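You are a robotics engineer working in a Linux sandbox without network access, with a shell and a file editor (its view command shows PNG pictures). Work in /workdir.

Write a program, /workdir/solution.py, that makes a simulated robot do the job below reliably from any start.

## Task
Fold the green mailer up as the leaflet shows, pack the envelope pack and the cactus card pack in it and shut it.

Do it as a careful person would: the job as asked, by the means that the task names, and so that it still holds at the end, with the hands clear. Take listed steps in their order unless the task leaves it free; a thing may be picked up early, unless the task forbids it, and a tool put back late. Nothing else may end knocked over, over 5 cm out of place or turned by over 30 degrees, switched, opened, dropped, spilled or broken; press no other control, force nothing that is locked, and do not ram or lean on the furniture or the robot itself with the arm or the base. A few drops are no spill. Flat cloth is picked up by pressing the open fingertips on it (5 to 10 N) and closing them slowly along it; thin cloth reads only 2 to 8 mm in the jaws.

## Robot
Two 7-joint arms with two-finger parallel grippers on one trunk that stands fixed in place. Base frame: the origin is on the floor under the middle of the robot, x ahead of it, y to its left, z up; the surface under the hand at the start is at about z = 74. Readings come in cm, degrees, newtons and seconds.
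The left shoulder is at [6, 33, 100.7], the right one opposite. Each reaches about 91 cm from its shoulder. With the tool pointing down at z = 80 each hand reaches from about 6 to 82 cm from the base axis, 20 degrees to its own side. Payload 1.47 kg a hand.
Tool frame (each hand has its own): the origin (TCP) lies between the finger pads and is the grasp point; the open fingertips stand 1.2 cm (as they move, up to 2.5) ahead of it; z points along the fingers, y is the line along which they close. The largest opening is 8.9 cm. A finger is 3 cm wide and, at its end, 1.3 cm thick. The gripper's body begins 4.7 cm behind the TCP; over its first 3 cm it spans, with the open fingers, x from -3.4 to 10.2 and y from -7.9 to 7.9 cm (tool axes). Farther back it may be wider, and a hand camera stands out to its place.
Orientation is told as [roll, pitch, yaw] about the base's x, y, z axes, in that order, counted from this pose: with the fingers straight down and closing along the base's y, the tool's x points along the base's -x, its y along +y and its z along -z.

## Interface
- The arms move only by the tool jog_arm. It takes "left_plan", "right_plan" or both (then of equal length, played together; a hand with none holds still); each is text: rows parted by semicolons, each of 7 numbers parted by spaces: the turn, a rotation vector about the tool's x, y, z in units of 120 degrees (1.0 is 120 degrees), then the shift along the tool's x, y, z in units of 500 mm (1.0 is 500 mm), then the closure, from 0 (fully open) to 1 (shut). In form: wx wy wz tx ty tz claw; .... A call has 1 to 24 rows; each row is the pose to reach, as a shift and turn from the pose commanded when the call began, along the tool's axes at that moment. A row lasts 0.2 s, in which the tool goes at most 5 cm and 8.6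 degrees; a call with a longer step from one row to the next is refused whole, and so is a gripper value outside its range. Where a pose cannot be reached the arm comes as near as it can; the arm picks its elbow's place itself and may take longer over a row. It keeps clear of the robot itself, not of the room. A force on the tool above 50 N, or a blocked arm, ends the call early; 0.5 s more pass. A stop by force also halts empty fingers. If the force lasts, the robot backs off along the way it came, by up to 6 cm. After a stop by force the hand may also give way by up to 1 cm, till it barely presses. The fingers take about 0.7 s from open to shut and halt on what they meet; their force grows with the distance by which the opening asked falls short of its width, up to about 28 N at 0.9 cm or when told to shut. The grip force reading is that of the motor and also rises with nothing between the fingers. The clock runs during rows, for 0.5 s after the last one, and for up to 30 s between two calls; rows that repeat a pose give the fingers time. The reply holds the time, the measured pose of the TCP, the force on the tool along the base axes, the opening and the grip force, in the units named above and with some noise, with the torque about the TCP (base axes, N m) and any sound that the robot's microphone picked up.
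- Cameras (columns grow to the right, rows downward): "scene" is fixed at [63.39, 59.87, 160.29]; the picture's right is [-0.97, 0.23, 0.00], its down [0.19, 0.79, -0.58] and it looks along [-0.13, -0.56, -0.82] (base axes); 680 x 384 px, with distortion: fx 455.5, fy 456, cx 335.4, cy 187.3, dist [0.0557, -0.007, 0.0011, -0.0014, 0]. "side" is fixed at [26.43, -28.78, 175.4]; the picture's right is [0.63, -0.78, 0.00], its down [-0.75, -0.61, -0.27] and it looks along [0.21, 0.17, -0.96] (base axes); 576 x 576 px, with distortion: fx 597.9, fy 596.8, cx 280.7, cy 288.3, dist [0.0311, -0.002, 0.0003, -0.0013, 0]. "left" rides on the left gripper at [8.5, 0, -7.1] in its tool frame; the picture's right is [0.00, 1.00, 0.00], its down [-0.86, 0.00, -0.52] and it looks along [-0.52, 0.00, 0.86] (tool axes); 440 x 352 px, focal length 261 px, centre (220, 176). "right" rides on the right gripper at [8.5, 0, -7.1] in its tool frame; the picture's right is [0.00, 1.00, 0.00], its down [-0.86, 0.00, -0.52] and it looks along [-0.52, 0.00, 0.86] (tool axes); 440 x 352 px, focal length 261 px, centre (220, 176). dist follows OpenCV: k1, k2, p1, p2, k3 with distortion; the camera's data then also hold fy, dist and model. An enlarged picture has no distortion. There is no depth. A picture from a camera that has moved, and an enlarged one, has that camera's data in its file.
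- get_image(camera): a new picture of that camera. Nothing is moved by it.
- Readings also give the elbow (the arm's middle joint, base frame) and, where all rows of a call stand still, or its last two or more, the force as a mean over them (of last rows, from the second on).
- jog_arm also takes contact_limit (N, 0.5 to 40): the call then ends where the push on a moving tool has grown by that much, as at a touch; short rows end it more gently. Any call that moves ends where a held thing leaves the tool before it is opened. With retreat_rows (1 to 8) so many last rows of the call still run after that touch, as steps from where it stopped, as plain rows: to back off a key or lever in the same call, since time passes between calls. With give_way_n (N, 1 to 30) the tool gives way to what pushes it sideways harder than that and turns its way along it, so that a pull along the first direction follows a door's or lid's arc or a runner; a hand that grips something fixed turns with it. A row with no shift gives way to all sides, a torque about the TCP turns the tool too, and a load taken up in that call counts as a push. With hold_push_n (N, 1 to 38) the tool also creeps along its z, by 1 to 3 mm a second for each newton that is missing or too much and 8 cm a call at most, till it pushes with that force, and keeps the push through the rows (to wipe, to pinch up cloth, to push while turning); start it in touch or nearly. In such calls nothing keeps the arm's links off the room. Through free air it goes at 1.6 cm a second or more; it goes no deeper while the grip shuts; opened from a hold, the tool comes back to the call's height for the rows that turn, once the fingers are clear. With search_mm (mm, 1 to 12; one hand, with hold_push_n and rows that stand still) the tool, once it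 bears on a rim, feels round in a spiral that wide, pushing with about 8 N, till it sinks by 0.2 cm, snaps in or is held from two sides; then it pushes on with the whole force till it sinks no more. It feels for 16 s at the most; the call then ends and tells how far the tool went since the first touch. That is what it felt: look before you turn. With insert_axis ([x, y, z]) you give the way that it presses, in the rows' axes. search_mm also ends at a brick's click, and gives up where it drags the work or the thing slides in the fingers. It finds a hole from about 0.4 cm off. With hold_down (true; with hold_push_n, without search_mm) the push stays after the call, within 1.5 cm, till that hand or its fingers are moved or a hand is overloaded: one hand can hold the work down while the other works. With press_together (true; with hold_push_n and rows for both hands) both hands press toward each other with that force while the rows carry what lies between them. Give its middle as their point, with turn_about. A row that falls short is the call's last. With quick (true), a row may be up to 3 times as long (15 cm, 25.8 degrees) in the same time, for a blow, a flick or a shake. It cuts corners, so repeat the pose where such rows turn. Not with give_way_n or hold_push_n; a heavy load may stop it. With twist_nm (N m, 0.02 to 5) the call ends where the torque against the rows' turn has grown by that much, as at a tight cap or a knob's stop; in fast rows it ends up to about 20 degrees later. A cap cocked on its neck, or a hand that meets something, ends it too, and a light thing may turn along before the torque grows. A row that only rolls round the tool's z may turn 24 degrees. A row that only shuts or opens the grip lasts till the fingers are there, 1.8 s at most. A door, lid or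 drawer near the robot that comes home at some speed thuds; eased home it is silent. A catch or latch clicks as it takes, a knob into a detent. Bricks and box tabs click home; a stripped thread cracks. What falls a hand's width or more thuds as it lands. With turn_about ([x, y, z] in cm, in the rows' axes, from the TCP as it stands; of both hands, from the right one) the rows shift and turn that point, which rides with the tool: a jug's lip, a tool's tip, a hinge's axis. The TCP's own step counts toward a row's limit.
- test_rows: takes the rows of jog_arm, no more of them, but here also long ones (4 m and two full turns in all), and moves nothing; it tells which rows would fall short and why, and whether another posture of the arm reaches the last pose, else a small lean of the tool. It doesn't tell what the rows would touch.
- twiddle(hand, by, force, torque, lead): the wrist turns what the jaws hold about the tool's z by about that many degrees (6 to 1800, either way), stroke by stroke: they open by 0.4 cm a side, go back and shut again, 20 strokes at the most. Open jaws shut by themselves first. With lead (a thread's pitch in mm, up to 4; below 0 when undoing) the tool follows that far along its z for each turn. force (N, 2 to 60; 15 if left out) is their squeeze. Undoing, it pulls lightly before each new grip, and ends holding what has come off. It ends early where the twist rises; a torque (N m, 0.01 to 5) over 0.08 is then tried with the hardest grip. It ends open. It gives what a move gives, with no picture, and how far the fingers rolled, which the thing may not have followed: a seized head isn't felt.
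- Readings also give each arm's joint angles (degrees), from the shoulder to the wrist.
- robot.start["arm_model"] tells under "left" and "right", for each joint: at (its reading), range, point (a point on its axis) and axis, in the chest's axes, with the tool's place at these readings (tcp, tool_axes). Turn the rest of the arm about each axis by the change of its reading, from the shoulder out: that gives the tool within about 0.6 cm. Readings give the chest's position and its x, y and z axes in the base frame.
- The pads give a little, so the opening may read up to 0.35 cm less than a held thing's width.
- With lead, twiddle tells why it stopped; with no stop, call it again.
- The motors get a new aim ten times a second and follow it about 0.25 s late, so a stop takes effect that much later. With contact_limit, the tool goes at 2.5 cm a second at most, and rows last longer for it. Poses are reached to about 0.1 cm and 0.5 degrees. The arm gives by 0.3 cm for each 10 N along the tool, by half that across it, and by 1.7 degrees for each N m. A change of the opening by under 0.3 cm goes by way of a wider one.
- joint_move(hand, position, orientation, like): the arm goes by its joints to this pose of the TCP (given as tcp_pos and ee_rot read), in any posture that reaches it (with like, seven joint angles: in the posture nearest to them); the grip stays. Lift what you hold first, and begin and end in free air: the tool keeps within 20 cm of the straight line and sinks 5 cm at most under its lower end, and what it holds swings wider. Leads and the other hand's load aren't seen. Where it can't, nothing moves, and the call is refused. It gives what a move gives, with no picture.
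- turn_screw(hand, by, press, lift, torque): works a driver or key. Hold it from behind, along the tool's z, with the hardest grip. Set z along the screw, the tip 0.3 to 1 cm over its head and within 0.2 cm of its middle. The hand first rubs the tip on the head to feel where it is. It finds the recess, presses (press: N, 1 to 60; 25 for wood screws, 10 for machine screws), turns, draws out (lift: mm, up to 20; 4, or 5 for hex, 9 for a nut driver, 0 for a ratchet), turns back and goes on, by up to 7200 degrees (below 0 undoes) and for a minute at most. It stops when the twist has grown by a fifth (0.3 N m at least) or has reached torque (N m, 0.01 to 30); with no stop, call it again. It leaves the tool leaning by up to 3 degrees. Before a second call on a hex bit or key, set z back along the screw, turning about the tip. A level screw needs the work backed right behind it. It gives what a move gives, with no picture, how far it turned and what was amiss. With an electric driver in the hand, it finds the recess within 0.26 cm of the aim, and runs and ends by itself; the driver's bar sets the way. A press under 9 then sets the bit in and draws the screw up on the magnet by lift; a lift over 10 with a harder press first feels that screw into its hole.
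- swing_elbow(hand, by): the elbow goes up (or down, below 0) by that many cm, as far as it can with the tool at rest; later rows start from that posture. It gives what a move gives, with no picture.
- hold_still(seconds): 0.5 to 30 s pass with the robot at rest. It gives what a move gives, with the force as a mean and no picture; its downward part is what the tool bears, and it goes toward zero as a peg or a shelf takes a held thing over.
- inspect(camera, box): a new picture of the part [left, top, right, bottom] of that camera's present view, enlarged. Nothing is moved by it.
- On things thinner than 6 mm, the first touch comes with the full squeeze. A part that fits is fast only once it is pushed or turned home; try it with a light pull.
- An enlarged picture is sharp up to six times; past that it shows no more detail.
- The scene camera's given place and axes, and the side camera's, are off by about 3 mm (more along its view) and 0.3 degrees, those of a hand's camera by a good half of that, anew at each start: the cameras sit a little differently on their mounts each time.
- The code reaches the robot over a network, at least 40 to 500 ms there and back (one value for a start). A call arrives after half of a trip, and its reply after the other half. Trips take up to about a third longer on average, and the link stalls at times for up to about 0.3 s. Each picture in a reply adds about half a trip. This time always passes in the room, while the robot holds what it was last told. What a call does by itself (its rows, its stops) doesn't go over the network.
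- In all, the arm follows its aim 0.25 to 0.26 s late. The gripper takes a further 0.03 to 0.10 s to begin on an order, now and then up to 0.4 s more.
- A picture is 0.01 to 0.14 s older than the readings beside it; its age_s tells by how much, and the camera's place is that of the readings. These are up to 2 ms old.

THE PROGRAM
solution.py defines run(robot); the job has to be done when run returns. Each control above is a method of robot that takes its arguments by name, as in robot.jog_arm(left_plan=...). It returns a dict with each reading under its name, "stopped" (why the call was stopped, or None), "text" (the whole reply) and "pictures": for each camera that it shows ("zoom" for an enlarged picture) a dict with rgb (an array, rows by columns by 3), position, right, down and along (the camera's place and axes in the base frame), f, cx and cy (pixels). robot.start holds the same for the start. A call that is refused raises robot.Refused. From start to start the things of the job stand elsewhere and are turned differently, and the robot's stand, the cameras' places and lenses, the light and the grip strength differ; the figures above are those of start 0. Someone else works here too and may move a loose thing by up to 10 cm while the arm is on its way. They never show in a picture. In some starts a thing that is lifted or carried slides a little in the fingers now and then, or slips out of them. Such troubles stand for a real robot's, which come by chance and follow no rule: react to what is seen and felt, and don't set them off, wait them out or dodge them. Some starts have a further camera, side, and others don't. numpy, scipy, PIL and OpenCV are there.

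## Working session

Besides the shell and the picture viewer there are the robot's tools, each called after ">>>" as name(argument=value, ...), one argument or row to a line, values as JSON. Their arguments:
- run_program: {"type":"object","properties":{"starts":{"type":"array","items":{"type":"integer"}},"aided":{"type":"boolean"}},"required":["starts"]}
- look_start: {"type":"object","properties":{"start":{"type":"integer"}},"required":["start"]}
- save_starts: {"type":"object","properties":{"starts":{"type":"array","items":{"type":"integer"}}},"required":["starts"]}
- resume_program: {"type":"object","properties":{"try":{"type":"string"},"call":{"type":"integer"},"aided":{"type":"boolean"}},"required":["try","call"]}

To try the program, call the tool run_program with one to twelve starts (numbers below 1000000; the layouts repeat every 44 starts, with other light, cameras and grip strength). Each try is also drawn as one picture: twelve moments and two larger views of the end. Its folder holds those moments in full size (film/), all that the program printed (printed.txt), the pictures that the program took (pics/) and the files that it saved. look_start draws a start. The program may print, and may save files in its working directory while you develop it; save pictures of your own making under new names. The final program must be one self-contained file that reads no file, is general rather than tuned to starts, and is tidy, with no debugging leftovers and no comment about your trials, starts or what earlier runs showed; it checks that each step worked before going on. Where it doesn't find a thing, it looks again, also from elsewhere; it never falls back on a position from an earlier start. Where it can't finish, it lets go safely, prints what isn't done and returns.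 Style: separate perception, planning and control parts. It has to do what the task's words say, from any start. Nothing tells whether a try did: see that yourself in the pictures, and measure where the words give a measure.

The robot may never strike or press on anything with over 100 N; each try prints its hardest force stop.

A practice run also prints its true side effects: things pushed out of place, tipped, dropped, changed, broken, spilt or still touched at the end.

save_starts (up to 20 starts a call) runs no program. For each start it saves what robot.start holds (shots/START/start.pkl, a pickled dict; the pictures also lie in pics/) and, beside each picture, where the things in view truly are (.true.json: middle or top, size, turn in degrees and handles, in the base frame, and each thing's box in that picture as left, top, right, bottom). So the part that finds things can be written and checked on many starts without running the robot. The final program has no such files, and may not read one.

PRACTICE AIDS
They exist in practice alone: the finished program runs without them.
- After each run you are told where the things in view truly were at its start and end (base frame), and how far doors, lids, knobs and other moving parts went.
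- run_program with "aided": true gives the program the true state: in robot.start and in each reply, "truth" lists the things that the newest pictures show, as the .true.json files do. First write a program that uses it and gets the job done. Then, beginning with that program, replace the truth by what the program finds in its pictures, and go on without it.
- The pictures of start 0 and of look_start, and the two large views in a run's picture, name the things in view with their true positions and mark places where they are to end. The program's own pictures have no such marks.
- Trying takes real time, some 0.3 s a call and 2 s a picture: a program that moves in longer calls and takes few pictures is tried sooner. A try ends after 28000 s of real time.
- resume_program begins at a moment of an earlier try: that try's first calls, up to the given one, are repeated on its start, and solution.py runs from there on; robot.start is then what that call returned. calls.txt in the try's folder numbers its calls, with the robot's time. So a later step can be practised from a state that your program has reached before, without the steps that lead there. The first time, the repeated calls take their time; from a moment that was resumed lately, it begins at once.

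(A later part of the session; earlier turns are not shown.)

```bash
cd /workdir && cat dev/f_job.py
```

```text
# ---------------------------------------------------------------- keeping track of the things

class Scene:
    """What is known about the things on the table, and the looking that keeps it up to date."""

    def __init__(self, robot, arms):
        self.robot, self.arms = robot, arms
        self.wood = dict.fromkeys(HANDS)
        self.table = self.stand = self.stand_home = self.box = None
        self.angles, self.locked, self.packs, self.packed = {}, [], {}, []

    def view(self, hand):
        view = View(self.robot.get_image(camera=hand)["pictures"][hand], self.wood[hand])
        self.wood[hand] = view.wood
        return view

    def look(self, spots, height):
        """Pictures from above those spots, one for each hand named."""
        for hand, (x, y) in spots.items():
            self.arms.fly(hand, lookout(np.clip(x, 38, 58), -SIGN[hand] * max(-SIGN[hand] * y, -8), height), 100)
        return [self.view(hand) for hand in spots]

    def survey(self):
        for x, y in ((58, 5), (52, 10), (46, 1)):
            views = self.look({"left": (x, y + 20), "right": (x, y - 20)}, 55)
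            self.table = find_table(views)
            if self.table:
                guess = Frame(self.table.front + 45, self.table.left - 50, -90)
                self.stand = self.stand_home = find_stand(views, self.table, guess, 6)
                self.box, _, misfit = fit_mailer(views, find_blank(views), {}, {}, 1)
                if self.stand and misfit < MISFIT:
                    return self.note_packs(views[::-1])
        raise Failed("the table, the leaflet and the mailer weren't all found")

    def note_packs(self, views):
        low, high = (self.table.front, self.table.left - TABLE_WIDTH), (self.table.front + TABLE_DEPTH, self.table.left)
        for pack in PACKS:
            self.packs[pack] = next(filter(None, (find_pack(view, pack, low, high) for view in views)), None)

    def is_raised(self, side):
        return self.angles.get(side + " outer", 0) > 30

    def level(self, frame):
        """How high over the table a pack lies at that place."""
        inside = self.locked and (abs(self.box.local(frame.origin)[:2]) < (SIDE_U, WALL_V)).all()
        return CARD + sum(pack.size[2] for pack in self.packed) if inside else 0.0

    def sight_pack(self, pack, near):
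        """Looks for the pack from where the right hand is. The frame found is the way round that `near` is."""
        seen = find_pack(self.view("right"), pack, near.origin - 10, near.origin + 10, self.level(near))
        self.packs[pack] = seen and Frame(*seen.origin[:2], near.yaw + wrap(2 * (seen.yaw - near.yaw)) / 2)
        return self.packs[pack]

    def locate_pack(self, pack):
        for x, y in ((12, -62), (12, -46), (25, -54), (20, -72), (20, -30)):
            if self.packs[pack]:
                break
            self.arms.park("left")
            self.note_packs(self.look({"right": (self.table.front + x, self.table.left + y)}, 48))
        if not self.packs[pack]:
            raise Failed(f"the {pack.name} wasn't found")
        return self.packs[pack]

    def locate(self, unsure=None, hands=HANDS):
        """Looks at the mailer with those hands and updates its frame and the hinges named in `unsure`."""
        for ahead, aside, height in ((-5, 17, 50), (3, 22, 56)):
            x, y, _ = self.box.world(BALANCE * (self.angles.get("back", 0) < 45))
            views = self.look({hand: (x + ahead, y - SIGN[hand] * aside) for hand in hands}, height)
            for spread in (1.5, 6.0):
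                box, angles, misfit = fit_mailer(views, self.box, self.angles, unsure or {}, spread)
                if misfit < MISFIT:
                    self.box, self.angles = box, angles
                    return views
        raise Failed("the mailer doesn't look as it should")

    def locate_blank(self):
        """Updates the flat blank and the stand, which it may have taken along."""
        x, y, _ = (self.box.world(BALANCE) + self.stand.world((-STAND_U, -STAND_V, 0))) / 2
        for height in (55, 60):
            views = self.look({"left": (x - 5, y + 3 * height - 160)}, height)
            box, _, misfit = fit_mailer(views, find_blank(views), {}, {}, 1)
            stand = find_stand(views, self.table, self.stand, 4)
            if stand and misfit < MISFIT:
                self.box, self.stand = box, stand
                return
        raise Failed("the blank and the leaflet weren't both found")


# ---------------------------------------------------------------- the job

class Job:
    """The steps of the leaflet. Each one checks its result and can be begun again."""

    def __init__(self, robot):
        self.arms = Arms(robot)
        self.scene = Scene(robot, self.arms)
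        self.apart = 17.0

    def steps(self):
        """Name, action, and the hinges that are in doubt when the action has failed."""
        ears = [f"{side} {end} ear" for side in HANDS for end in ("back", "front")]
        return (("finding the things", self.scene.survey, None),
                ("making room", self.make_room, None),
                ("laying out the blank", self.lay_out_blank, None),
                ("raising the back wall", self.raise_back_wall, ["back", "lid", "front"]),
                ("raising the front wall", self.raise_front_wall, ["front", "left front ear", "right front ear"]),
                ("turning the mailer to the robot", self.bring_box, []),
                ("folding the ears in", self.fold_ears, ears),
                ("rolling the right wall", self.roll_right_wall, ["right outer", "right top", "right inner"]),
                ("rolling the left wall", self.roll_left_wall, ["left outer", "left top", "left inner"]),
                ("packing", self.pack, []),
                ("shutting the lid", self.shut_lid, ["lid", "tuck", "left wing", "right wing"]))

    def attempt(self, action, hinges):
        """Tries a step up to four times. Returns None, or why it failed last."""
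        for again in range(4):
            try:
                if again and hinges is not None:
                    self.scene.locate({"back": 8, "lid": 6, **dict.fromkeys(hinges, 25)})
                return action()
            except (Failed, self.arms.robot.Refused) as failure:
                reason = failure
                self.hands_off()
        return reason

    def hands_off(self):
        """Sets down what is held, lets go and takes the hands away."""
        arms = self.arms
        with contextlib.suppress(Failed, arms.robot.Refused):
            if arms.aim["right"].opening == 0 and arms.measured("right").opening > 4:
                arms.touch("right", arms.aim["right"].moved(-Z * 15), speed=2.5)
            for hand in HANDS:
                if arms.aim[hand].pos[2] < TABLE_Z + 24:
                    loose = arms.aim[hand].opened(min(FULL_OPENING, arms.measured(hand).opening + 2))
                    arms.move({hand: [loose]})
                    arms.move({hand: [loose.back(8)]}, speed=8)
        for hand in sorted(HANDS, key=lambda h: -arms.aim[h].pos[2]):
            with contextlib.suppress(Failed, arms.robot.Refused):
                arms.park(hand)

    def approach(self, hand, pose):
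        """Brings a hand close to the mailer and makes sure that this still lies where it was seen."""
        self.arms.fly(hand, pose)
        if has_moved(self.scene.view(hand), self.scene.box, self.scene.angles):
            raise Failed("the mailer has moved")

    # Packs

    def make_room(self):
        scene = self.scene
        station = box_station(scene.table, scene.stand_home)
        self.arms.park("left")
        for pack in sorted(PACKS, key=lambda p: scene.locate_pack(p).origin[1]):
            neighbour = scene.locate_pack(PACKS[1 - PACKS.index(pack)])
            spot = parking_spot(scene.table, station, scene.locate_pack(pack), neighbour)
            if spot:
                frame, lean = self.pick(pack, (OFF_THE_LID, -15))
                spot = easiest_grip(spot, pack, [lean])[0]
                self.carry(pack, spot, lean, 2.8)
                self.set_down(pack, spot, lean)
        self.arms.park("right")

    def pick(self, pack, leans):
        """Takes a pack with the right hand. Returns where it lay and how the hand leans on it."""
        arms, scene = self.arms, self.scene
        for _ in range(4):
            frame, lean = easiest_grip(scene.locate_pack(pack), pack, leans)
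            lift = scene.level(frame)
            opening = pack.size[1] + 2 if lift else FULL_OPENING
            arms.fly("right", pack_grip(frame, pack, lean, lift).opened(opening).back(9))
            seen = scene.sight_pack(pack, frame)
            if seen and seen.distance(frame) < 1.5:
                grip = pack_grip(seen, pack, lean, lift).opened(opening)
                arms.go("right", grip.back(4), speed=15)
                if not arms.touch("right", grip, speed=2.5) and abs(arms.grip("right", 0) - pack.size[1]) < 0.7:
                    return seen, lean
                arms.let_go("right", opening)
                scene.packs[pack] = None
        raise Failed(f"the {pack.name} couldn't be picked up")

    def carry(self, pack, place, lean, lift):
        """Takes the held pack to that height over the place: first up, or last down."""
        self.scene.packs[pack] = None
        goal = pack_grip(place, pack, lean, lift).opened(0)
        self.arms.travel("right", goal, goal.pos[2], carrying=True)
        if abs(self.arms.measured("right").opening - pack.size[1]) > 0.7:
            raise Failed(f"the {pack.name} slipped out")

    def set_down(self, pack, place, lean):
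        """Lowers the held pack till it bears, lets go and sees where it lies. Returns that, or None."""
        arms = self.arms
        goal = pack_grip(place, pack, lean, self.scene.level(place)).opened(0)
        if not arms.touch("right", goal.moved(Z * 1.0), limit=2, speed=2.5):
            arms.touch("right", goal.moved(-Z * 0.4), limit=2)
        if arms.aim["right"].pos[2] > goal.pos[2] + 2:
            return None
        arms.let_go("right", pack.size[1] + 1.6, 9)
        return self.scene.sight_pack(pack, place)

    # The flat blank

    def lay_out_blank(self):
        scene, home = self.scene, self.scene.stand_home
        station = wall_station(scene.table, home)
        self.arms.park("right")
        drawn = False
        for _ in range(60):
            scene.locate_blank()
            box, stand = scene.box, scene.stand
            pinch = find_pinch(box, stand, scene.table, self.apart)
            if drift(stand, home) > 2:
                self.push_aside()
            elif pinch:
                shift, room = run_up(box, stand, home, scene.table, pinch, self.apart), push_room(stand, home, pinch)
                drawn = not drawn and room < min(pinch.depth + 1.5, 3.5) and np.linalg.norm(shift) > 1.2
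                if drawn:
                    self.draw(pinch, shift)
                else:
                    self.push_off(pinch, np.clip(room, 2.5, 4))
            elif stand.local(home.origin)[1] > 1.5 and stand.distance(home) > 2.2:
                self.push_home()
            elif not at_station(box, station):
                self.slide(next_slide(box, station, scene.table, stand), 10)
            else:
                return
        raise Failed("the blank didn't come to lie at the table's edge")

    def slide(self, frames, newtons):
        arms = self.arms
        path = stroke(frames, self.scene.table, self.scene.stand)
        arms.fly("left", path[0].moved(Z * 0.8))
        arms.press("left", newtons)
        sunk = Z * (arms.aim["left"].pos[2] - path[0].pos[2])
        arms.move({"left": [pose.moved(sunk) for pose in path[1:]]}, speed=5, spin=25, hold_push_n=newtons)
        arms.go("left", arms.aim["left"].moved(Z * 3), speed=10)
        self.scene.box = frames[-1]

    def pin(self, pinch):
        self.arms.fly("left", WORLD.pose(WORLD.local(pinch.hold) + Z, 75), 96)
        self.arms.press("left", 26)

    def unpin(self):
        self.arms.move({"left": [self.arms.measured("left").opened(0).moved(Z * 3)]}, speed=6)

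    def draw(self, pinch, shift):
        """Draws the blank toward the robot, and the stand with it."""
        arms, flex = self.arms, 1.8 * shift / np.linalg.norm(shift)
        self.pin(pinch)
        for _ in range(3):
            if arms.move({"left": [arms.aim["left"].moved((shift + flex) / 3)]}, speed=1.5, hold_push_n=28):
                break
        self.unpin()
        self.scene.stand = self.scene.stand.shifted(0.8 * shift)

    def push_off(self, pinch, length):
        """Holds the blank down and pushes the stand off it. The card creeps out only bit by bit."""
        arms, stand = self.arms, self.scene.stand
        start = pinch_push(stand, self.scene.stand_home, pinch)
        arms.park("left")
        arms.fly("right", start.moved(7 * pinch.way), 96)
        arms.go("right", start.moved(2 * pinch.way))
        arms.go("right", start.moved(1.1 * pinch.way), speed=3)
        try:
            self.pin(pinch)
        except OutOfReach:
            # The robot keeps its arms further apart than that in this posture.
            self.apart += 1.5
            return self.hands_off()
        taut = arms.aim["left"].moved(0.06 * (arms.force("left") @ pinch.way + 11) * pinch.way)
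        arms.move({"left": [taut] * 6}, speed=1.5, hold_push_n=35, hold_down=True)
        gone, push, hardest = -0.8, 0.0, 0.0
        for _ in range(120):
            gone += np.clip((30 - push) * 0.05, -0.2, 0.8)
            if arms.move({"right": [start.moved(-gone * pinch.way)] * (22 if push > 20 else 4)}, speed=1.5):
                break
            push = arms.force("right") @ pinch.way
            hardest = max(hardest, push)
            if gone > length + 0.05 * push or hardest > 15 and push < 7:
                break
        arms.move({"right": [arms.aim["right"].moved(4 * pinch.way)]}, speed=3)
        self.unpin()
        self.scene.stand = stand.shifted(-pinch.way * min(gone, length))
        arms.park("left")
        arms.park("right")

    def push_aside(self):
        """Pushes the stand to the right by its board's edge."""
        arms, stand = self.arms, self.scene.stand
        start, right = edge_push(stand), stand.axes[:, 0]
        shift = drift(stand, self.scene.stand_home) * right
        arms.fly("left", start.moved(-2.5 * right), 96)
        arms.move({"left": [start.moved(shift)]}, speed=2, contact_limit=12)
        arms.go("left", arms.aim["left"].moved(-2 * right).back(4), speed=6)
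        self.scene.stand = stand.shifted(shift)

    def push_home(self):
        arms, stand = self.arms, self.scene.stand
        along, shift = way_home(stand, self.scene.stand_home)
        start, normal = board_push(stand, along), stand.axes[:, 1]
        arms.park("left")
        arms.fly("right", start.moved(-2 * normal), 96)
        arms.move({"right": [start, start.moved(shift)]}, speed=2, contact_limit=12)
        arms.go("right", arms.aim["right"].moved(-4 * normal), speed=6)
< truncated 41 characters >nd_home
        arms.park("right")

    # The front and back walls

    def raise_back_wall(self):
        """Tips all behind the front wall up, which creases that wall too, and then folds the back wall over."""
        if self.scene.angles.get("back", 0) > 55:
            return
        if not at_station(self.scene.box, wall_station(self.scene.table, self.scene.stand_home)):
            self.lay_out_blank()
        arms, box = self.arms, self.scene.box
        path, hold, inner = under_the_tuck(box), blank_hold(box, -8.3), blank_hold(box, -4.2)
        arms.fly("left", path[0])
        self.approach("right", hold.moved(Z * 0.8))
        arms.press("right", 14)
        arms.go("left", *path[1:], speed=10)
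        arms.go("left", *lid_arc(box, -WALL_V, (28, 35, 42, 49, 56, 63, 70, 76, 82, 88, 88)), speed=14)
        arms.go("left", *lid_arc(box, -WALL_V, (80, 70, 60, 50, 40, 30)), *lid_arc(box, WALL_V, (32,)), speed=16)
        arms.go("right", hold.moved(Z * 2.5), inner.moved(Z * 2.5), inner.moved(Z * 0.9), speed=7)
        arms.press("right", 15)
        arms.go("left", *lid_arc(box, WALL_V, range(40, 101, 10)), speed=10)
        arms.go("left", wall_push(box, BACK, -2, WALL_V + 10 * cos(97), 10 * sin(97), 44),
                *wall_arc(box, BACK, -2, (95,)), speed=8)
        arms.go("left", *wall_arc(box, BACK, -2, (100, 110, 120, 130, 136, 141, 141, 141)), speed=6)
        arms.wait(20)
        arms.go("left", *wall_arc(box, BACK, -2, (130, 110, 90, 75)), wall_push(box, BACK, -2, 13, 5, 42), speed=10)
        arms.go("right", arms.aim["right"].moved(Z * 3), arms.aim["right"].moved(box.axes @ (0, -10, 12)))
        arms.go("left", wall_push(box, BACK, -2, 22, 10, 42))
        self.scene.angles = {"back": 76, "lid": -5, "front": 35}
        self.scene.locate({"back": 10, "lid": 4, "front": 12})
        if self.scene.angles["back"] < 55:
            raise Failed("the back wall doesn't stand")

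    def raise_front_wall(self):
        arms, box = self.arms, self.scene.box
        arms.fly("right", wall_push(box, FRONT, -6, 14, 1.6, 25))
        self.approach("left", box.pose((9.5, 2.0, CARD + 0.8), FRONT, 9, FRONT, FULL_OPENING))
        arms.press("left", 18)
        arms.go("right", wall_push(box, FRONT, -6, 10.4, 1.6, 25), speed=6)
        arms.go("right", *wall_arc(box, FRONT, -6, (30, 45, *range(60, 141, 10))), speed=6)
        arms.go("right", *wall_arc(box, FRONT, -6, (150, 156, 161, 161, 161)), speed=2)
        arms.wait(25)
        arms.go("right", *wall_arc(box, FRONT, -6, (150, 130, 110, 90, 75)), wall_push(box, FRONT, -6, 13, 5, 42),
                speed=10)
        arms.go("left", arms.aim["left"].moved(Z * 12))
        self.scene.angles.update({"front": 88, "left front ear": -20, "right front ear": -20})
        self.scene.locate({"back": 5, "lid": 3, "front": 10, "left front ear": 12, "right front ear": 12})
        if self.scene.angles["front"] < 70:
            raise Failed("the front wall doesn't stand")

    def bring_box(self):
        arms, scene = self.arms, self.scene
        station = box_station(scene.table, scene.stand)
        scene.packs = dict.fromkeys(PACKS)
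        self.make_room()
        for _ in range(4):
            if scene.box.distance(station) < 2.5 and abs(wrap(scene.box.yaw - station.yaw)) < 7:
                return
            grips = [carry_grip(frame) for frame in route(scene.box, station, scene.angles, scene.table, scene.stand)]
            arms.park("right")
            self.take_wall("left", grips[0])
            arms.go("left", *[grip.opened(0) for grip in grips[2::2]], speed=12, spin=30)
            arms.let_go("left", distance=8)
            scene.box = station
            scene.locate({"back": 5, "lid": 3, "front": 5})
        raise Failed("the mailer didn't come along")

    def take_wall(self, hand, grip):
        self.approach(hand, grip.back(6))
        self.arms.go(hand, grip, speed=8)
        if not 0.07 < self.arms.grip(hand, 0) < 1.0:
            raise Failed(f"the {hand} hand didn't get hold of the card")

    # The ears and the side walls

    def fold_ears(self):
        arms, scene = self.arms, self.scene
        for side in ("right", "left"):
            ears = [f"{side} {end} ear" for end in ("back", "front")]
            if min(scene.angles.get(ear, 0) for ear in ears) > 55:
                continue
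            arms.park(side)
            self.take_wall(other(side), wall_grip(scene.box, other(side)))
            walls = {"back": scene.angles["back"] + 3, "front": 90}
            for end, first, seconds, settled in (("back", (0,), 0.5, 75), ("front", (-30, -15, 0), 20, 85)):
                def push(angle, gap=0.0):
                    return ear_push(scene.box, walls, side, end, angle, gap)

                near = push(first[0], 1.2)
                arms.fly(side, near.back(8)) if end == "back" else arms.travel(side, near.back(8), 90)
                arms.go(side, near, speed=12)
                arms.go(side, *map(push, (*first, 20, 40, 60, 80, 100, 120, 135, 150, 150, 150)), speed=8)
                arms.wait(seconds)
                arms.go(side, push(120), push(100), push(80), push(80).back(8), speed=12)
                scene.angles[f"{side} {end} ear"] = settled
            arms.let_go(other(side))
            scene.locate({"back": 4, "lid": 3, **dict.fromkeys(ears, 12)})
            if min(scene.angles[ear] for ear in ears) < 45:
                raise Failed(f"the {side} ears don't point inward")

    def roll_right_wall(self):
        """The left hand sets the back wall upright by its ear, or the other ear would block the roll."""
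        arms, scene = self.arms, self.scene
        if "right" in scene.locked:
            return
        wall, ear = scene.angles["back"], 74
        arms.park("left")
        self.take_wall("right", wall_grip(scene.box, "right", 2.7 if scene.is_raised("right") else 4.3))
        self.take_wall("left", ear_grip(scene.box, wall, ear))
        arms.go("left", *[ear_grip(scene.box, angle, ear).opened(0) for angle in ((wall + 88.5) / 2, 88.5)], speed=4)
        arms.press("left", 9)
        arms.let_go("right")
        scene.angles["back"] = 88
        self.roll("right", 9.9)
        arms.let_go("left", 3)

    def roll_left_wall(self):
        arms, scene = self.arms, self.scene
        if "left" not in scene.locked:
            if arms.aim["right"].opening > 0:
                arms.park("left")
                self.take_wall("right", roll_pinch(scene.box, "right", 2.2, 2.6))
            scene.locate({"back": 4, "lid": 4}, ["left"])
            self.roll("left", SIDE_U)
            arms.let_go("left", 3, 8)
        scene.locate({"back": 4, "lid": 4})

    def roll(self, side, foot):
        """Rolls a flap over the ears till it locks, while the other hand holds the box."""
        arms, scene = self.arms, self.scene
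        if scene.is_raised(side):
            below = at_flap(scene.box, side, 5, -0.5, 0, 35, "outer")
            arms.fly(side, below.back(9))
            arms.go(side, below, speed=8)
        else:
            self.lift_flap(side, foot)
        scene.angles.update({side + " outer": 50, side + " top": 40, side + " inner": 50})
        try:
            self.curl(side)
            if scene.locked:
                arms.let_go(other(side), 3)
            self.latch(side)
        except Failed:
            arms.move({side: [*roll_way(scene.box, side)[::-1], at_flap(scene.box, side, 11, -1, 0, 45, "outer")]}, speed=6)
            raise
        scene.locked.append(side)
        scene.angles.update({side + " outer": 90, side + " top": 87, side + " inner": 93,
                             side + " back ear": 90, side + " front ear": 90})

    def lift_flap(self, side, foot):
        """Rocks the box so that the open jaws get under the flat flap, and raises that as the box comes down."""
        arms, box, holder = self.arms, self.scene.box, other(side)
        hold = arms.aim[holder]
        arms.fly(side, at_flap(box, side, 15.5, -1.5, 25, 0, "inner"))
        arms.go(holder, *[rocked(box, hold, holder, angle, foot) for angle in (8, 16, 25)], speed=5, spin=20)
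        arms.go(side, *[at_flap(box, side, along, above, 25, 0, "inner") for along, above in (
            (10.3, -1.5), (10, 0.8), (8.4, 3), (6.4, 3.85), (4.6, 3.85))], speed=8)
        stages = ((25, 10), (16, 24), (8, 38), (0, 52))
        arms.both({holder: [rocked(box, hold, holder, rock, foot) for rock, _ in stages],
                   side: [at_flap(box, side, 5, 0, rock, wall, "outer") for rock, wall in stages]}, speed=6, spin=20)

    def curl(self, side):
        """Turns the raised flap over the ears and down into the box."""
        arms, box = self.arms, self.scene.box
        way = roll_way(box, side)
        arms.go(side, *way[:4], speed=6)
        for pose in way[4:]:
            arms.go(side, pose, speed=6, spin=30)
            if np.linalg.norm(arms.force(side)) > 14:
                raise Failed(f"the {side} wall's roll is blocked")
        arms.go(side, roll_pinch(box, side, 2.6, 1.4), speed=2)

    def latch(self, side):
        """Strokes down the rolled wall with the jaws shut harder each time, till its tabs click into the base."""
        arms, box = self.arms, self.scene.box
        for squeeze in (0.25, 0.25, 0.15, 0.0):
            arms.go(side, roll_pinch(box, side, 4.0, 1.2), speed=3)
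            arms.grip(side, squeeze)
            arms.move({side: [roll_pinch(box, side, 1.9, squeeze)] * 8}, speed=1, contact_limit=36)
            clicked = "click" in arms.heard
            arms.grip(side, 1.2)
            if clicked:
                arms.go(side, roll_pinch(box, side, 2.2, 1.2), speed=2)
                return arms.grip(side, 0)
        raise Failed(f"the {side} wall's tabs didn't click")

    # The packs and the lid

    def pack(self):
        for pack in PACKS[len(self.scene.packed):]:
            self.arms.park("left")
            self.stow(pack)
            self.scene.packed.append(pack)
        self.scene.locate({"back": 4, "lid": 4})

    def stow(self, pack):
        """Brings a pack into the mailer, low over the table as far as that goes."""
        scene, box = self.scene, self.scene.box
        place = pack_place(box)
        beside = place.shifted(17 * box.axes[:, 0] - 3 * box.axes[:, 1])
        for _ in range(4):
            frame = scene.locate_pack(pack)
            if scene.level(frame) and lies_well(box, frame, pack):
                return
            frame, lean = self.pick(pack, [OFF_THE_LID])
            if scene.level(frame):
                self.carry(pack, place, lean, scene.level(frame) + 1.2)
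            else:
                if box.local(frame.origin)[0] > 19:
                    self.carry(pack, beside, lean, 2.8)
                self.carry(pack, place, lean, WALL_H + 1.8)
                if has_moved(scene.view("right"), box, scene.angles):
                    raise Failed("the mailer has moved")
            if not self.set_down(pack, place, lean) and self.arms.aim["right"].opening == 0:
                # The pack has shifted in the jaws and caught on a wall.
                self.carry(pack, beside, lean, WALL_H + 2.5)
                self.set_down(pack, beside, lean)
        raise Failed(f"the {pack.name} doesn't lie well in the mailer")

    def shut_lid(self):
        scene = self.scene
        self.crease_tuck()
        self.fold_wings()
        self.lower_lid()
        scene.locate({"lid": 8, "tuck": 15})
        if lid_slope(scene.angles) < 172 or scene.angles["tuck"] < 70:
            raise Failed("the lid isn't shut")

    def crease_tuck(self):
        """The left hand takes the lid by its flat wing and keeps it; the right one bends the tuck flap."""
        arms, scene, box, angles = self.arms, self.scene, self.scene.box, self.scene.angles
        arms.park("right")
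        self.approach("left", lid_pose(box, angles, "left", 16, 11.7, 0, 4))
        arms.go("left", lid_pose(box, angles, "left", 7.1, 7.6, 0, 4), speed=8)
        arms.go("left", lid_pose(box, angles, "left", 7.1, 7.6, 0, 0.3).opened(0))
        arms.fly("right", tuck_crease(box, angles, 0, 1.5))
        arms.go("right", *[tuck_crease(box, angles, angle) for angle in (0, 20, 40, 60, 80, 100, 118, 118)], speed=5)
        arms.go("right", *[tuck_crease(box, angles, angle) for angle in (100, 80)], tuck_crease(box, angles, 70).back(6),
                speed=10)
        angles["tuck"] = 45
        scene.locate({"tuck": 25}, ["right"])
        if scene.angles["tuck"] < 30:
            raise Failed("the tuck flap isn't creased")

    def fold_wings(self):
        """Each hand in turn holds the lid while the other folds a wing. Both end with their wing clamped."""
        arms, box, angles = self.arms, self.scene.box, self.scene.angles
        right, left = wing_way(box, angles, "right"), wing_way(box, angles, "left")
        arms.fly("right", right[0])
        arms.go("right", right[1], speed=12)
        arms.go("right", *right[2:], speed=5)
        arms.grip("left", 3)
        arms.go("left", lid_pose(box, angles, "left", 17, 11.7, 0, 4), *left[:2], speed=12)
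        arms.go("left", *left[2:], speed=5)
        angles.update({"left wing": 100, "right wing": 100})

    def lower_lid(self):
        """The left hand lowers the lid while the right one steers the tuck flap in and then presses the lid home."""
        arms, box, angles = self.arms, self.scene.box, self.scene.angles

        def release(hand, slope, inward):
            for pose in wing_release(box, angles, hand, slope, inward):
                arms.go(hand, pose, speed=7)

        arms.both({hand: [wing_clamp(box, angles, hand, slope) for slope in (90, 105, 120, 135)] for hand in HANDS},
                  speed=6, spin=20)
        release("right", 135, -0.5)
        arms.fly("right", tuck_push(box, angles, 135, 55, 4.4, 2.5), 100)
        stages = ((135, 60, 4.4), (137, 80, 4.4), (141, 100, 4.4), (147, 112, 4.2), (153, 112, 3.5), (159, 106, 2.4))
        arms.both({"right": [tuck_push(box, angles, *stage) for stage in stages],
                   "left": [wing_clamp(box, angles, "left", stage[0]) for stage in stages]}, speed=4, spin=15)
        arms.go("right", *[tuck_push(box, angles, 159, 106, down, 2) for down in (2.4, -3)],
                *[lid_push(box, angles, 159, gap) for gap in (1.5, 0.1)], speed=8)
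        release("left", 159, -0.6)
        arms.go("right", *[lid_push(box, angles, slope) for slope in (166, 172, 176)], speed=3)
        arms.press("right", 6)
        arms.wait(15)
        arms.go("right", arms.aim["right"].moved(Z * 10), speed=6)
        self.scene.angles = at_slope(angles, 180, tuck=90)


def run(robot):
    job = Job(robot)
    for name, action, hinges in job.steps():
        reason = job.attempt(action, hinges)
        if reason:
            print(f"Not done from {name} on: {reason}")
            return
    job.hands_off()
    print("The mailer is folded, packed and shut.")
```

```bash
cd /workdir && cat dev/f_geo.py dev/f_see.py
```

```text
import collections
import contextlib
import math
import re

import cv2
import numpy as np
from scipy.spatial.transform import Rotation

# ---------------------------------------------------------------- geometry

X, Y, Z = np.eye(3)
TOOL_DOWN = np.diag([-1.0, 1.0, -1.0])
HANDS = ("left", "right")
SIGN = {"left": -1, "right": 1}
RIGHT, BACK, LEFT, FRONT = 0.0, 90.0, 180.0, 270.0
FULL_OPENING = 8.9
TABLE_Z, TABLE_DEPTH, TABLE_WIDTH = 74.0, 60.0, 85.0


def sin(deg):
    return math.sin(math.radians(deg))


def cos(deg):
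    return math.cos(math.radians(deg))


def wrap(deg):
    return (deg + 180.0) % 360.0 - 180.0


def direction(bearing):
    return np.array([cos(bearing), sin(bearing), 0.0])


def bearing_of(vector):
    return math.degrees(math.atan2(vector[1], vector[0]))


def rot(axis, deg):
    """Rotation matrix about a unit axis."""
    x, y, z = axis
    k = np.array([[0, -z, y], [z, 0, -x], [-y, x, 0]])
    return np.eye(3) + sin(deg) * k + (1 - cos(deg)) * k @ k


def turn_between(a, b):
    return math.degrees(math.acos(min(1.0, max(-1.0, (np.trace(a.T @ b) - 1) / 2))))


def tip_ahead(opening):
    """How far the fingertips stand ahead of the TCP; the fingers swing on links."""
    return -1.75 + math.sqrt(4.2 ** 2 - (opening / 2 - 1.45) ** 2) + 0.25 * max(0.0, 1 - opening / 4)


class Pose:
    """A pose of a hand: TCP, tool axes as columns, and the opening of the jaws."""

    def __init__(self, pos, axes, opening):
        self.pos, self.axes, self.opening = np.array(pos, float), axes, opening

    def moved(self, shift):
        return Pose(self.pos + shift, self.axes, self.opening)

    def opened(self, opening):
        return Pose(self.pos, self.axes, opening)

    def back(self, distance):
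        return self.moved(-distance * self.axes[:, 2])

    def turned(self, centre, axis, deg):
        turn = rot(axis, deg)
        return Pose(centre + turn @ (self.pos - centre), turn @ self.axes, self.opening)

    def tip(self):
        return self.pos + tip_ahead(self.opening) * self.axes[:, 2]


class Frame:
    """A frame that stands on the table. For the mailer: u right, v to the lid, w up."""

    def __init__(self, x, y, yaw):
        self.origin, self.yaw, self.axes = np.array([x, y, TABLE_Z]), wrap(yaw), rot(Z, yaw)

    def distance(self, other):
        return float(np.linalg.norm(other.origin - self.origin))

    def shifted(self, shift, turn=0.0):
        return Frame(*(self.origin + shift)[:2], self.yaw + turn)

    def world(self, points):
        return np.asarray(points, float) @ self.axes.T + self.origin

    def local(self, points):
        return (np.asarray(points, float) - self.origin) @ self.axes

    def pose(self, point, camera, lean=0.0, towards=0.0, opening=0.0, at=(0.0, 0.0)):
        """The pose that puts the spot `at` (tool x, y) of the fingertips on `point`.

        The hand's camera sticks out to the bearing `camera`; the hand then leans
        by `lean` degrees from the vertical to the bearing `towards`.
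        """
        axes = self.axes @ rot((-sin(towards), cos(towards), 0), lean) @ rot(Z, camera + 180) @ TOOL_DOWN
        return Pose(self.world(point) - axes @ (at[0], at[1], tip_ahead(opening)), axes, opening)


# ---------------------------------------------------------------- the mailer

CARD = 0.15
WALL_V, WALL_H = 5.85, 6.0
EAR_U, SIDE_U, ROLL_U, INNER_U, FLAP_END = 8.85, 9.07, 15.08, 15.56, 21.5
LID_V, TUCK_V, TUCK_END, WING_U = 11.85, 23.35, 28.75, 8.26


def mailer_panels():
    """name: (parent, point on the hinge, hinge axis, outline in the flat blank)."""
    def both(half):
        return half + [(-u, v) for u, v in half[::-1]]

    panels = {
        "base": (None, None, None, both([(SIDE_U, -WALL_V), (SIDE_U, WALL_V)])),
        "front": ("base", (0, -WALL_V), -X, both([(1.1, -LID_V), (EAR_U, -LID_V), (EAR_U, -WALL_V)])
                  + [(-0.8, -11.05), (0, -10.75), (0.8, -11.05)]),
        "back": ("base", (0, WALL_V), X, both([(EAR_U, WALL_V), (EAR_U, LID_V)])),
        "lid": ("back", (0, LID_V), X, both([(WING_U, LID_V), (WING_U, TUCK_V)])),
        "tuck": ("lid", (0, TUCK_V), X, both([(7.82, TUCK_V), (7.82, 26.7), (7.65, 27.5), (7.2, 28.15),
                                              (6.55, 28.6), (5.75, TUCK_END)])),
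    }
    ear = [(EAR_U, 6.05), (13.9, 6.05), (14.35, 6.5), (14.35, 10.1), (11.9, 11.42), (EAR_U, 11.68)]
    wing = [(WING_U, 12.05), (9.1, 12.2), (9.9, 12.55), (10.9, 13.25), (11.9, 14.35), (12.75, 15.65),
            (13.48, 17.0), (13.48, 21.0), (WING_U, 22.85)]
    for side, s in (("left", -1), ("right", 1)):
        for name, parent, hinge, outline in (
                ("front ear", "front", EAR_U, [(u, -v) for u, v in ear]),
                ("back ear", "back", EAR_U, ear),
                ("outer", "base", SIDE_U, [(SIDE_U, -5.92), (ROLL_U, -5.92), (ROLL_U, 5.92), (SIDE_U, 5.92)]),
                ("top", side + " outer", ROLL_U, [(ROLL_U, -5.65), (INNER_U, -5.65), (INNER_U, 5.65), (ROLL_U, 5.65)]),
                ("inner", side + " top", INNER_U, [(INNER_U, -5.65), (FLAP_END, -5.33), (FLAP_END, 5.33), (INNER_U, 5.65)]),
                ("wing", "lid", WING_U, wing)):
            panels[side + " " + name] = (parent, (s * hinge, 0), -s * Y, [(s * u, v) for u, v in outline])
    return panels


PANELS = mailer_panels()


def folded(angles):
    """name: (rotation, shift) of each panel in the mailer's frame, for these hinge angles."""
    placed = {}
    for name, (parent, point, axis, _) in PANELS.items():
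        if parent is None:
            placed[name] = (np.eye(3), np.array([0, 0, CARD / 2]))
        else:
            turn, hinge = rot(axis, angles.get(name, 0.0)), np.array([point[0], point[1], 0.0])
            r, t = placed[parent]
            placed[name] = (r @ turn, t + r @ (hinge - turn @ hinge))
    return placed


def outlines(angles):
    """name: corners of each panel in the mailer's frame, for these hinge angles."""
    return {name: np.array(PANELS[name][3]) @ r[:, :2].T + t for name, (r, t) in folded(angles).items()}


# ---------------------------------------------------------------- the other things

STAND_U, STAND_V, BOARD_LEAN, BOARD_HEIGHT = 21.0, 9.55, 28.0, 26.5
BOARD_SLOPE = sin(BOARD_LEAN) / cos(BOARD_LEAN)
STAND_FACES = [np.array([(-STAND_U, -STAND_V, CARD), (STAND_U, -STAND_V, CARD), (STAND_U, v, w), (-STAND_U, v, w)])
               for v, w in ((STAND_V, CARD), (BOARD_HEIGHT * BOARD_SLOPE - STAND_V, BOARD_HEIGHT))]

Pack = collections.namedtuple("Pack", "name size colour mark")
PACKS = (Pack("envelope pack", (9.2, 5.8, 1.6), "pink", (3.3, 5.8)),
         Pack("cactus card pack", (8.8, 5.5, 1.8), "white", (8.1, 4.85)))


class Table(collections.namedtuple("Table", "front left")):
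    """The table top, by the x of its front edge and the y of its left edge."""

    def margin(self, points):
        """How far inside the table's edges the points lie."""
        x, y = points[..., 0], points[..., 1]
        return np.minimum(np.minimum(x - self.front, self.front + TABLE_DEPTH - x),
                          np.minimum(self.left - y, y - self.left + TABLE_WIDTH))


# ---------------------------------------------------------------- perception

MISFIT = 0.08


class View:
    """A picture with its camera's place. Colours are counted in parts of the table's colour."""

    def __init__(self, picture, wood=None):
        self.position = np.array(picture["position"], float)
        self.axes = np.array([picture[name] for name in ("right", "down", "along")], float).T
        self.focal, self.centre = picture["f"], np.array([picture["cx"], picture["cy"]]) - 0.5
        self.rgb = cv2.GaussianBlur(picture["rgb"].astype(np.float32), (0, 0), 0.6) + 1
        self.wood = self._table_colour() if wood is None else wood
        self.rgb /= self.wood

    def _table_colour(self):
        """Of all that lies in front of the robot, the table's wood is the least blue."""
        colours = self.plan(self.rgb, (47, -28), (80, 30), TABLE_Z, 0.5, np.nan).reshape(-1, 3)
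        colours = colours[colours[:, 1] > 0.5 * np.nanmedian(colours[:, 1])]
        blue = np.log(colours[:, 2] / colours[:, 0])
        return np.median(colours[abs(blue - np.percentile(blue, 12)) < 0.1], axis=0)

    def project(self, points):
        seen = (points - self.position) @ self.axes
        return self.focal * seen[..., :2] / np.maximum(seen[..., 2:], 1.0) + self.centre

    def on_table(self):
        """Where each pixel's ray meets the table's plane."""
        pixels = np.moveaxis(np.indices(self.rgb.shape[:2])[::-1], 0, -1)
        rays = np.dstack([(pixels - self.centre) / self.focal, np.ones(pixels.shape[:2])]) @ self.axes.T
        return self.position + rays * (TABLE_Z - self.position[2]) / np.minimum(rays[..., 2:], -1e-3)

    def plan(self, image, low, high, z, step, unseen=0.0):
        """The image as seen from above on the level z: rows along x, columns along y."""
        x, y = np.meshgrid(np.arange(low[0], high[0], step), np.arange(low[1], high[1], step), indexing="ij")
        pixels = self.project(np.dstack([x, y, np.full_like(x, z)])).astype(np.float32)
        return cv2.remap(image, pixels, None, cv2.INTER_LINEAR, borderValue=(unseen,) * 3)

    def green(self):
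        """From 1 on green card to -1 on wood. Grey may be an arm that hides the card, so it counts less."""
        red, green, _ = np.moveaxis(self.rgb, -1, 0)
        return np.interp(np.log((green + 0.02) / (red + 0.02)),
                         (0.05, 0.15, 0.27, 0.45), (-1, -0.4, -0.3, 1)).astype(np.float32)

    def paper(self, colour):
        """From 1 on pink or white paper to -1 on wood."""
        red, green, blue = np.log(np.moveaxis(self.rgb, -1, 0))
        if colour == "pink":
            likeness = np.minimum((blue - green - 0.14) / 0.08, (0.08 - green + red) / 0.05)
        else:
            likeness = np.minimum((blue - red - 0.17) / 0.1, (0.16 - abs(green - red - 0.2)) / 0.08)
        return np.clip(likeness, -1, 1) * (green > -0.9)


def climb(score, start, spread):
    """Seeks the highest score near the start, by sampling from a cloud that shrinks around the best."""
    rng = np.random.default_rng(0)
    mean, cover = np.array(start, float), np.diag(np.square(spread, dtype=float))
    count = 16 + 4 * len(mean)
    weights = np.log(count // 4 + 0.5) - np.log(np.arange(1, count // 4 + 1))
    weights /= weights.sum()
    rate = min(0.55, 2.6 / len(mean))
    for _ in range(round(13 / rate)):
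        steps = rng.multivariate_normal(np.zeros(len(mean)), cover, count)
        best = steps[np.argsort([-score(mean + step) for step in steps])[:len(weights)]]
        mean, cover = mean + weights @ best, (1 - rate) * cover + rate * (best.T * weights) @ best
    return mean


class Silhouette:
    """Tells how much of a view's evidence a set of flat faces covers, in square centimetres."""

    def __init__(self, view, evidence, corners, margin):
        self.view = view
        per_cm = view.focal / np.linalg.norm(corners.mean(axis=0) - view.position)
        pixels, size = view.project(corners), np.array(evidence.shape[::-1])
        self.low = np.clip(pixels.min(axis=0) - margin * per_cm, 0, size - 2).astype(int)
        high = np.clip(pixels.max(axis=0) + margin * per_cm, self.low + 2, size).astype(int)
        crop = evidence[self.low[1]:high[1], self.low[0]:high[0]].astype(np.float32)
        self.evidence = cv2.resize(crop, None, fx=2, fy=2)
        self.per_cm = 2 * per_cm

    def mask(self, faces):
        mask = np.zeros(self.evidence.shape, np.uint8)
        pixels = np.rint(16 * (2 * (self.view.project(np.vstack(faces)) - self.low) + 0.5)).astype(np.int32)
        first = 0
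        for face in faces:
            cv2.fillPoly(mask, [pixels[first:first + len(face)]], 1, cv2.LINE_8, 4)
            first += len(face)
        return mask

    def covered(self, faces):
        mask = self.mask(faces)
        return cv2.mean(self.evidence, mask)[0] * cv2.countNonZero(mask) / self.per_cm ** 2

    def misfit(self, faces):
        """The areas that speak for the faces, and against them: wood within their outline, or the thing beyond."""
        mask = self.mask(faces)
        inside = cv2.distanceTransform(mask, cv2.DIST_L2, 3) / self.per_cm
        outside = cv2.distanceTransform(1 - mask, cv2.DIST_L2, 3) / self.per_cm
        against = (abs(inside - 1.2) < 0.8) & (self.evidence < -0.8) | (abs(outside - 1.2) < 0.8) & (self.evidence > 0.5)
        return np.array([((mask > 0) & (self.evidence > 0.5)).sum(), against.sum()]) / self.per_cm ** 2


def find_table(views):
    """Finds the front and left edges, as the first steps in colour on the way out from the middle."""
    def edge(axis, low, high, inward):
        steps = []
        for view in views:
            hidden = cv2.dilate(((view.green() > -0.1) | (view.rgb[..., 1] < 0.2)).astype(np.uint8), np.ones((5, 5)))
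            colour = np.where(hidden[..., None], np.nan, np.log(view.rgb)).astype(np.float32)
            colour = np.moveaxis(view.plan(colour, low, high, TABLE_Z, 0.2, np.nan), axis, 0)
            inner, outer = (colour[4:], colour[:-4])[::inward]
            steps.append(np.where(inner[..., 2] - inner[..., 0] < 0.2, np.abs(inner - outer).max(axis=2), np.nan))
        rise = np.array([np.median(row[row >= 0]) if (row >= 0).sum() > 50 else 0.0 for row in np.hstack(steps)])
        strong = np.flatnonzero(rise > max(0.11, 0.4 * rise.max()))
        if not len(strong):
            return None
        first = strong[-1] if inward > 0 else strong[0]
        return low[axis] + 0.2 * (strong[abs(strong - first) < 6].mean() + 2)

    front = edge(0, (19, -28), (52, 31), 1)
    left = front and edge(1, (front + 1, 28), (front + 55, 64), -1)
    return Table(front, left) if left else None


def find_stand(views, table, guess, spread):
    """The frame of the leaflet's stand, or None."""
    def faces(place):
        frame = Frame(*place)
        return [frame.world(face) for face in STAND_FACES]

    start = (*guess.origin[:2], guess.yaw)
    tests = [Silhouette(view, np.where(view.green() > 0, -0.4, view.paper("white"))
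                        * (table.margin(view.on_table()) > 1.5), np.vstack(faces(start)), 3 * spread) for view in views]
    place = climb(lambda p: sum(test.covered(faces(p)) for test in tests), start, (spread, spread, 1.5 * spread))
    agree, against = sum(test.misfit(faces(place)) for test in tests)
    return Frame(*place) if agree > 60 and against < 0.4 * agree else None


def find_blank(views):
    """A rough frame of the flat blank, wherever it lies."""
    low, high = (-10, -60), (115, 90)
    evidence = sum(view.plan(cv2.blur(view.green(), (4, 4)), low, high, TABLE_Z, 1.0) for view in views)
    best = (-np.inf, None)
    for yaw in range(0, 360, 6):
        shape = np.zeros((61, 61), np.float32)
        for face in outlines({}).values():
            cv2.fillPoly(shape, [np.rint(8 * (face @ rot(Z, yaw).T + 30)[:, 1::-1]).astype(np.int32)], 1, cv2.LINE_8, 3)
        _, score, _, (column, row) = cv2.minMaxLoc(cv2.matchTemplate(evidence, shape, cv2.TM_CCORR) / shape.sum())
        best = max(best, (score, Frame(low[0] + row + 30, low[1] + column + 30, yaw)), key=lambda pair: pair[0])
    return best[1]


def fit_mailer(views, guess, angles, unsure, spread):
    """The mailer's frame and hinge angles that explain the views best, and the share that they don't explain.

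    `unsure` names the hinges that may differ from `angles`, and by about how much.
    """
    def faces(values):
        frame = Frame(*values[:3])
        return [frame.world(face) for face in outlines({**angles, **dict(zip(unsure, values[3:]))}).values()]

    def score(values):
        shape = faces(values)
        return sum(test.covered(shape) for test in tests) - 0.3 * np.square((values - start) / spreads).sum()

    start = np.array([*guess.origin[:2], guess.yaw, *(angles.get(name, 0.0) for name in unsure)])
    spreads = np.array([spread, spread, 3 * spread, *unsure.values()])
    tests = [Silhouette(view, view.green(), np.vstack(faces(start)), 4 + 2 * spread) for view in views]
    values = climb(score, start, spreads)
    agree, against = sum(test.misfit(faces(values)) for test in tests)
    return Frame(*values[:3]), {**angles, **dict(zip(unsure, values[3:]))}, against / agree if agree > 60 else 1.0


def has_moved(view, box, angles):
    """Whether the mailer, as far as the view shows it, fits clearly better in another place."""
    shape = outlines(angles).values()

    def faces(frame):
        return [frame.world(face) for face in shape]

    test = Silhouette(view, view.green(), np.vstack(faces(box)), 12)
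    best = Frame(*climb(lambda place: test.covered(faces(Frame(*place))), (*box.origin[:2], box.yaw), (3, 3, 6)))
    return (test.covered(faces(best)) > test.covered(faces(box)) + 12
            and (best.distance(box) > 1.3 or abs(wrap(best.yaw - box.yaw)) > 5))


def find_pack(view, pack, low, high, lift=0.0):
    """The frame of a pack that lies flat between those corners, by the mark on its top; or None.

    Either mark holds more blue light than what is around it, by a level that the shadows decide.
    """
    step, z = 0.1, TABLE_Z + lift + pack.size[2]
    blue, paper = (view.plan(image, low, high, z, step) for image in (view.rgb[..., 2], view.paper(pack.colour)))
    best = (0.9, None)
    for level in np.geomspace(0.4, 2.0, 16):
        count, labels, stats, _ = cv2.connectedComponentsWithStats((blue > level).astype(np.uint8))
        for label in range(1, count):
            if 0.6 < stats[label, cv2.CC_STAT_AREA] * step ** 2 / np.prod(pack.mark) < 1.3:
                mark = labels == label
                (x, y), (a, b), yaw = cv2.minAreaRect(np.argwhere(mark).astype(np.float32))
                for size, turn in (((a, b), 0), ((b, a), 90)):
                    error = np.abs(np.array(size) * step + step - pack.mark).max()
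                    if error < best[0] and paper[mark].mean() > 0:
                        best = (error, Frame(low[0] + x * step, low[1] + y * step, yaw + turn))
    return best[1]
```

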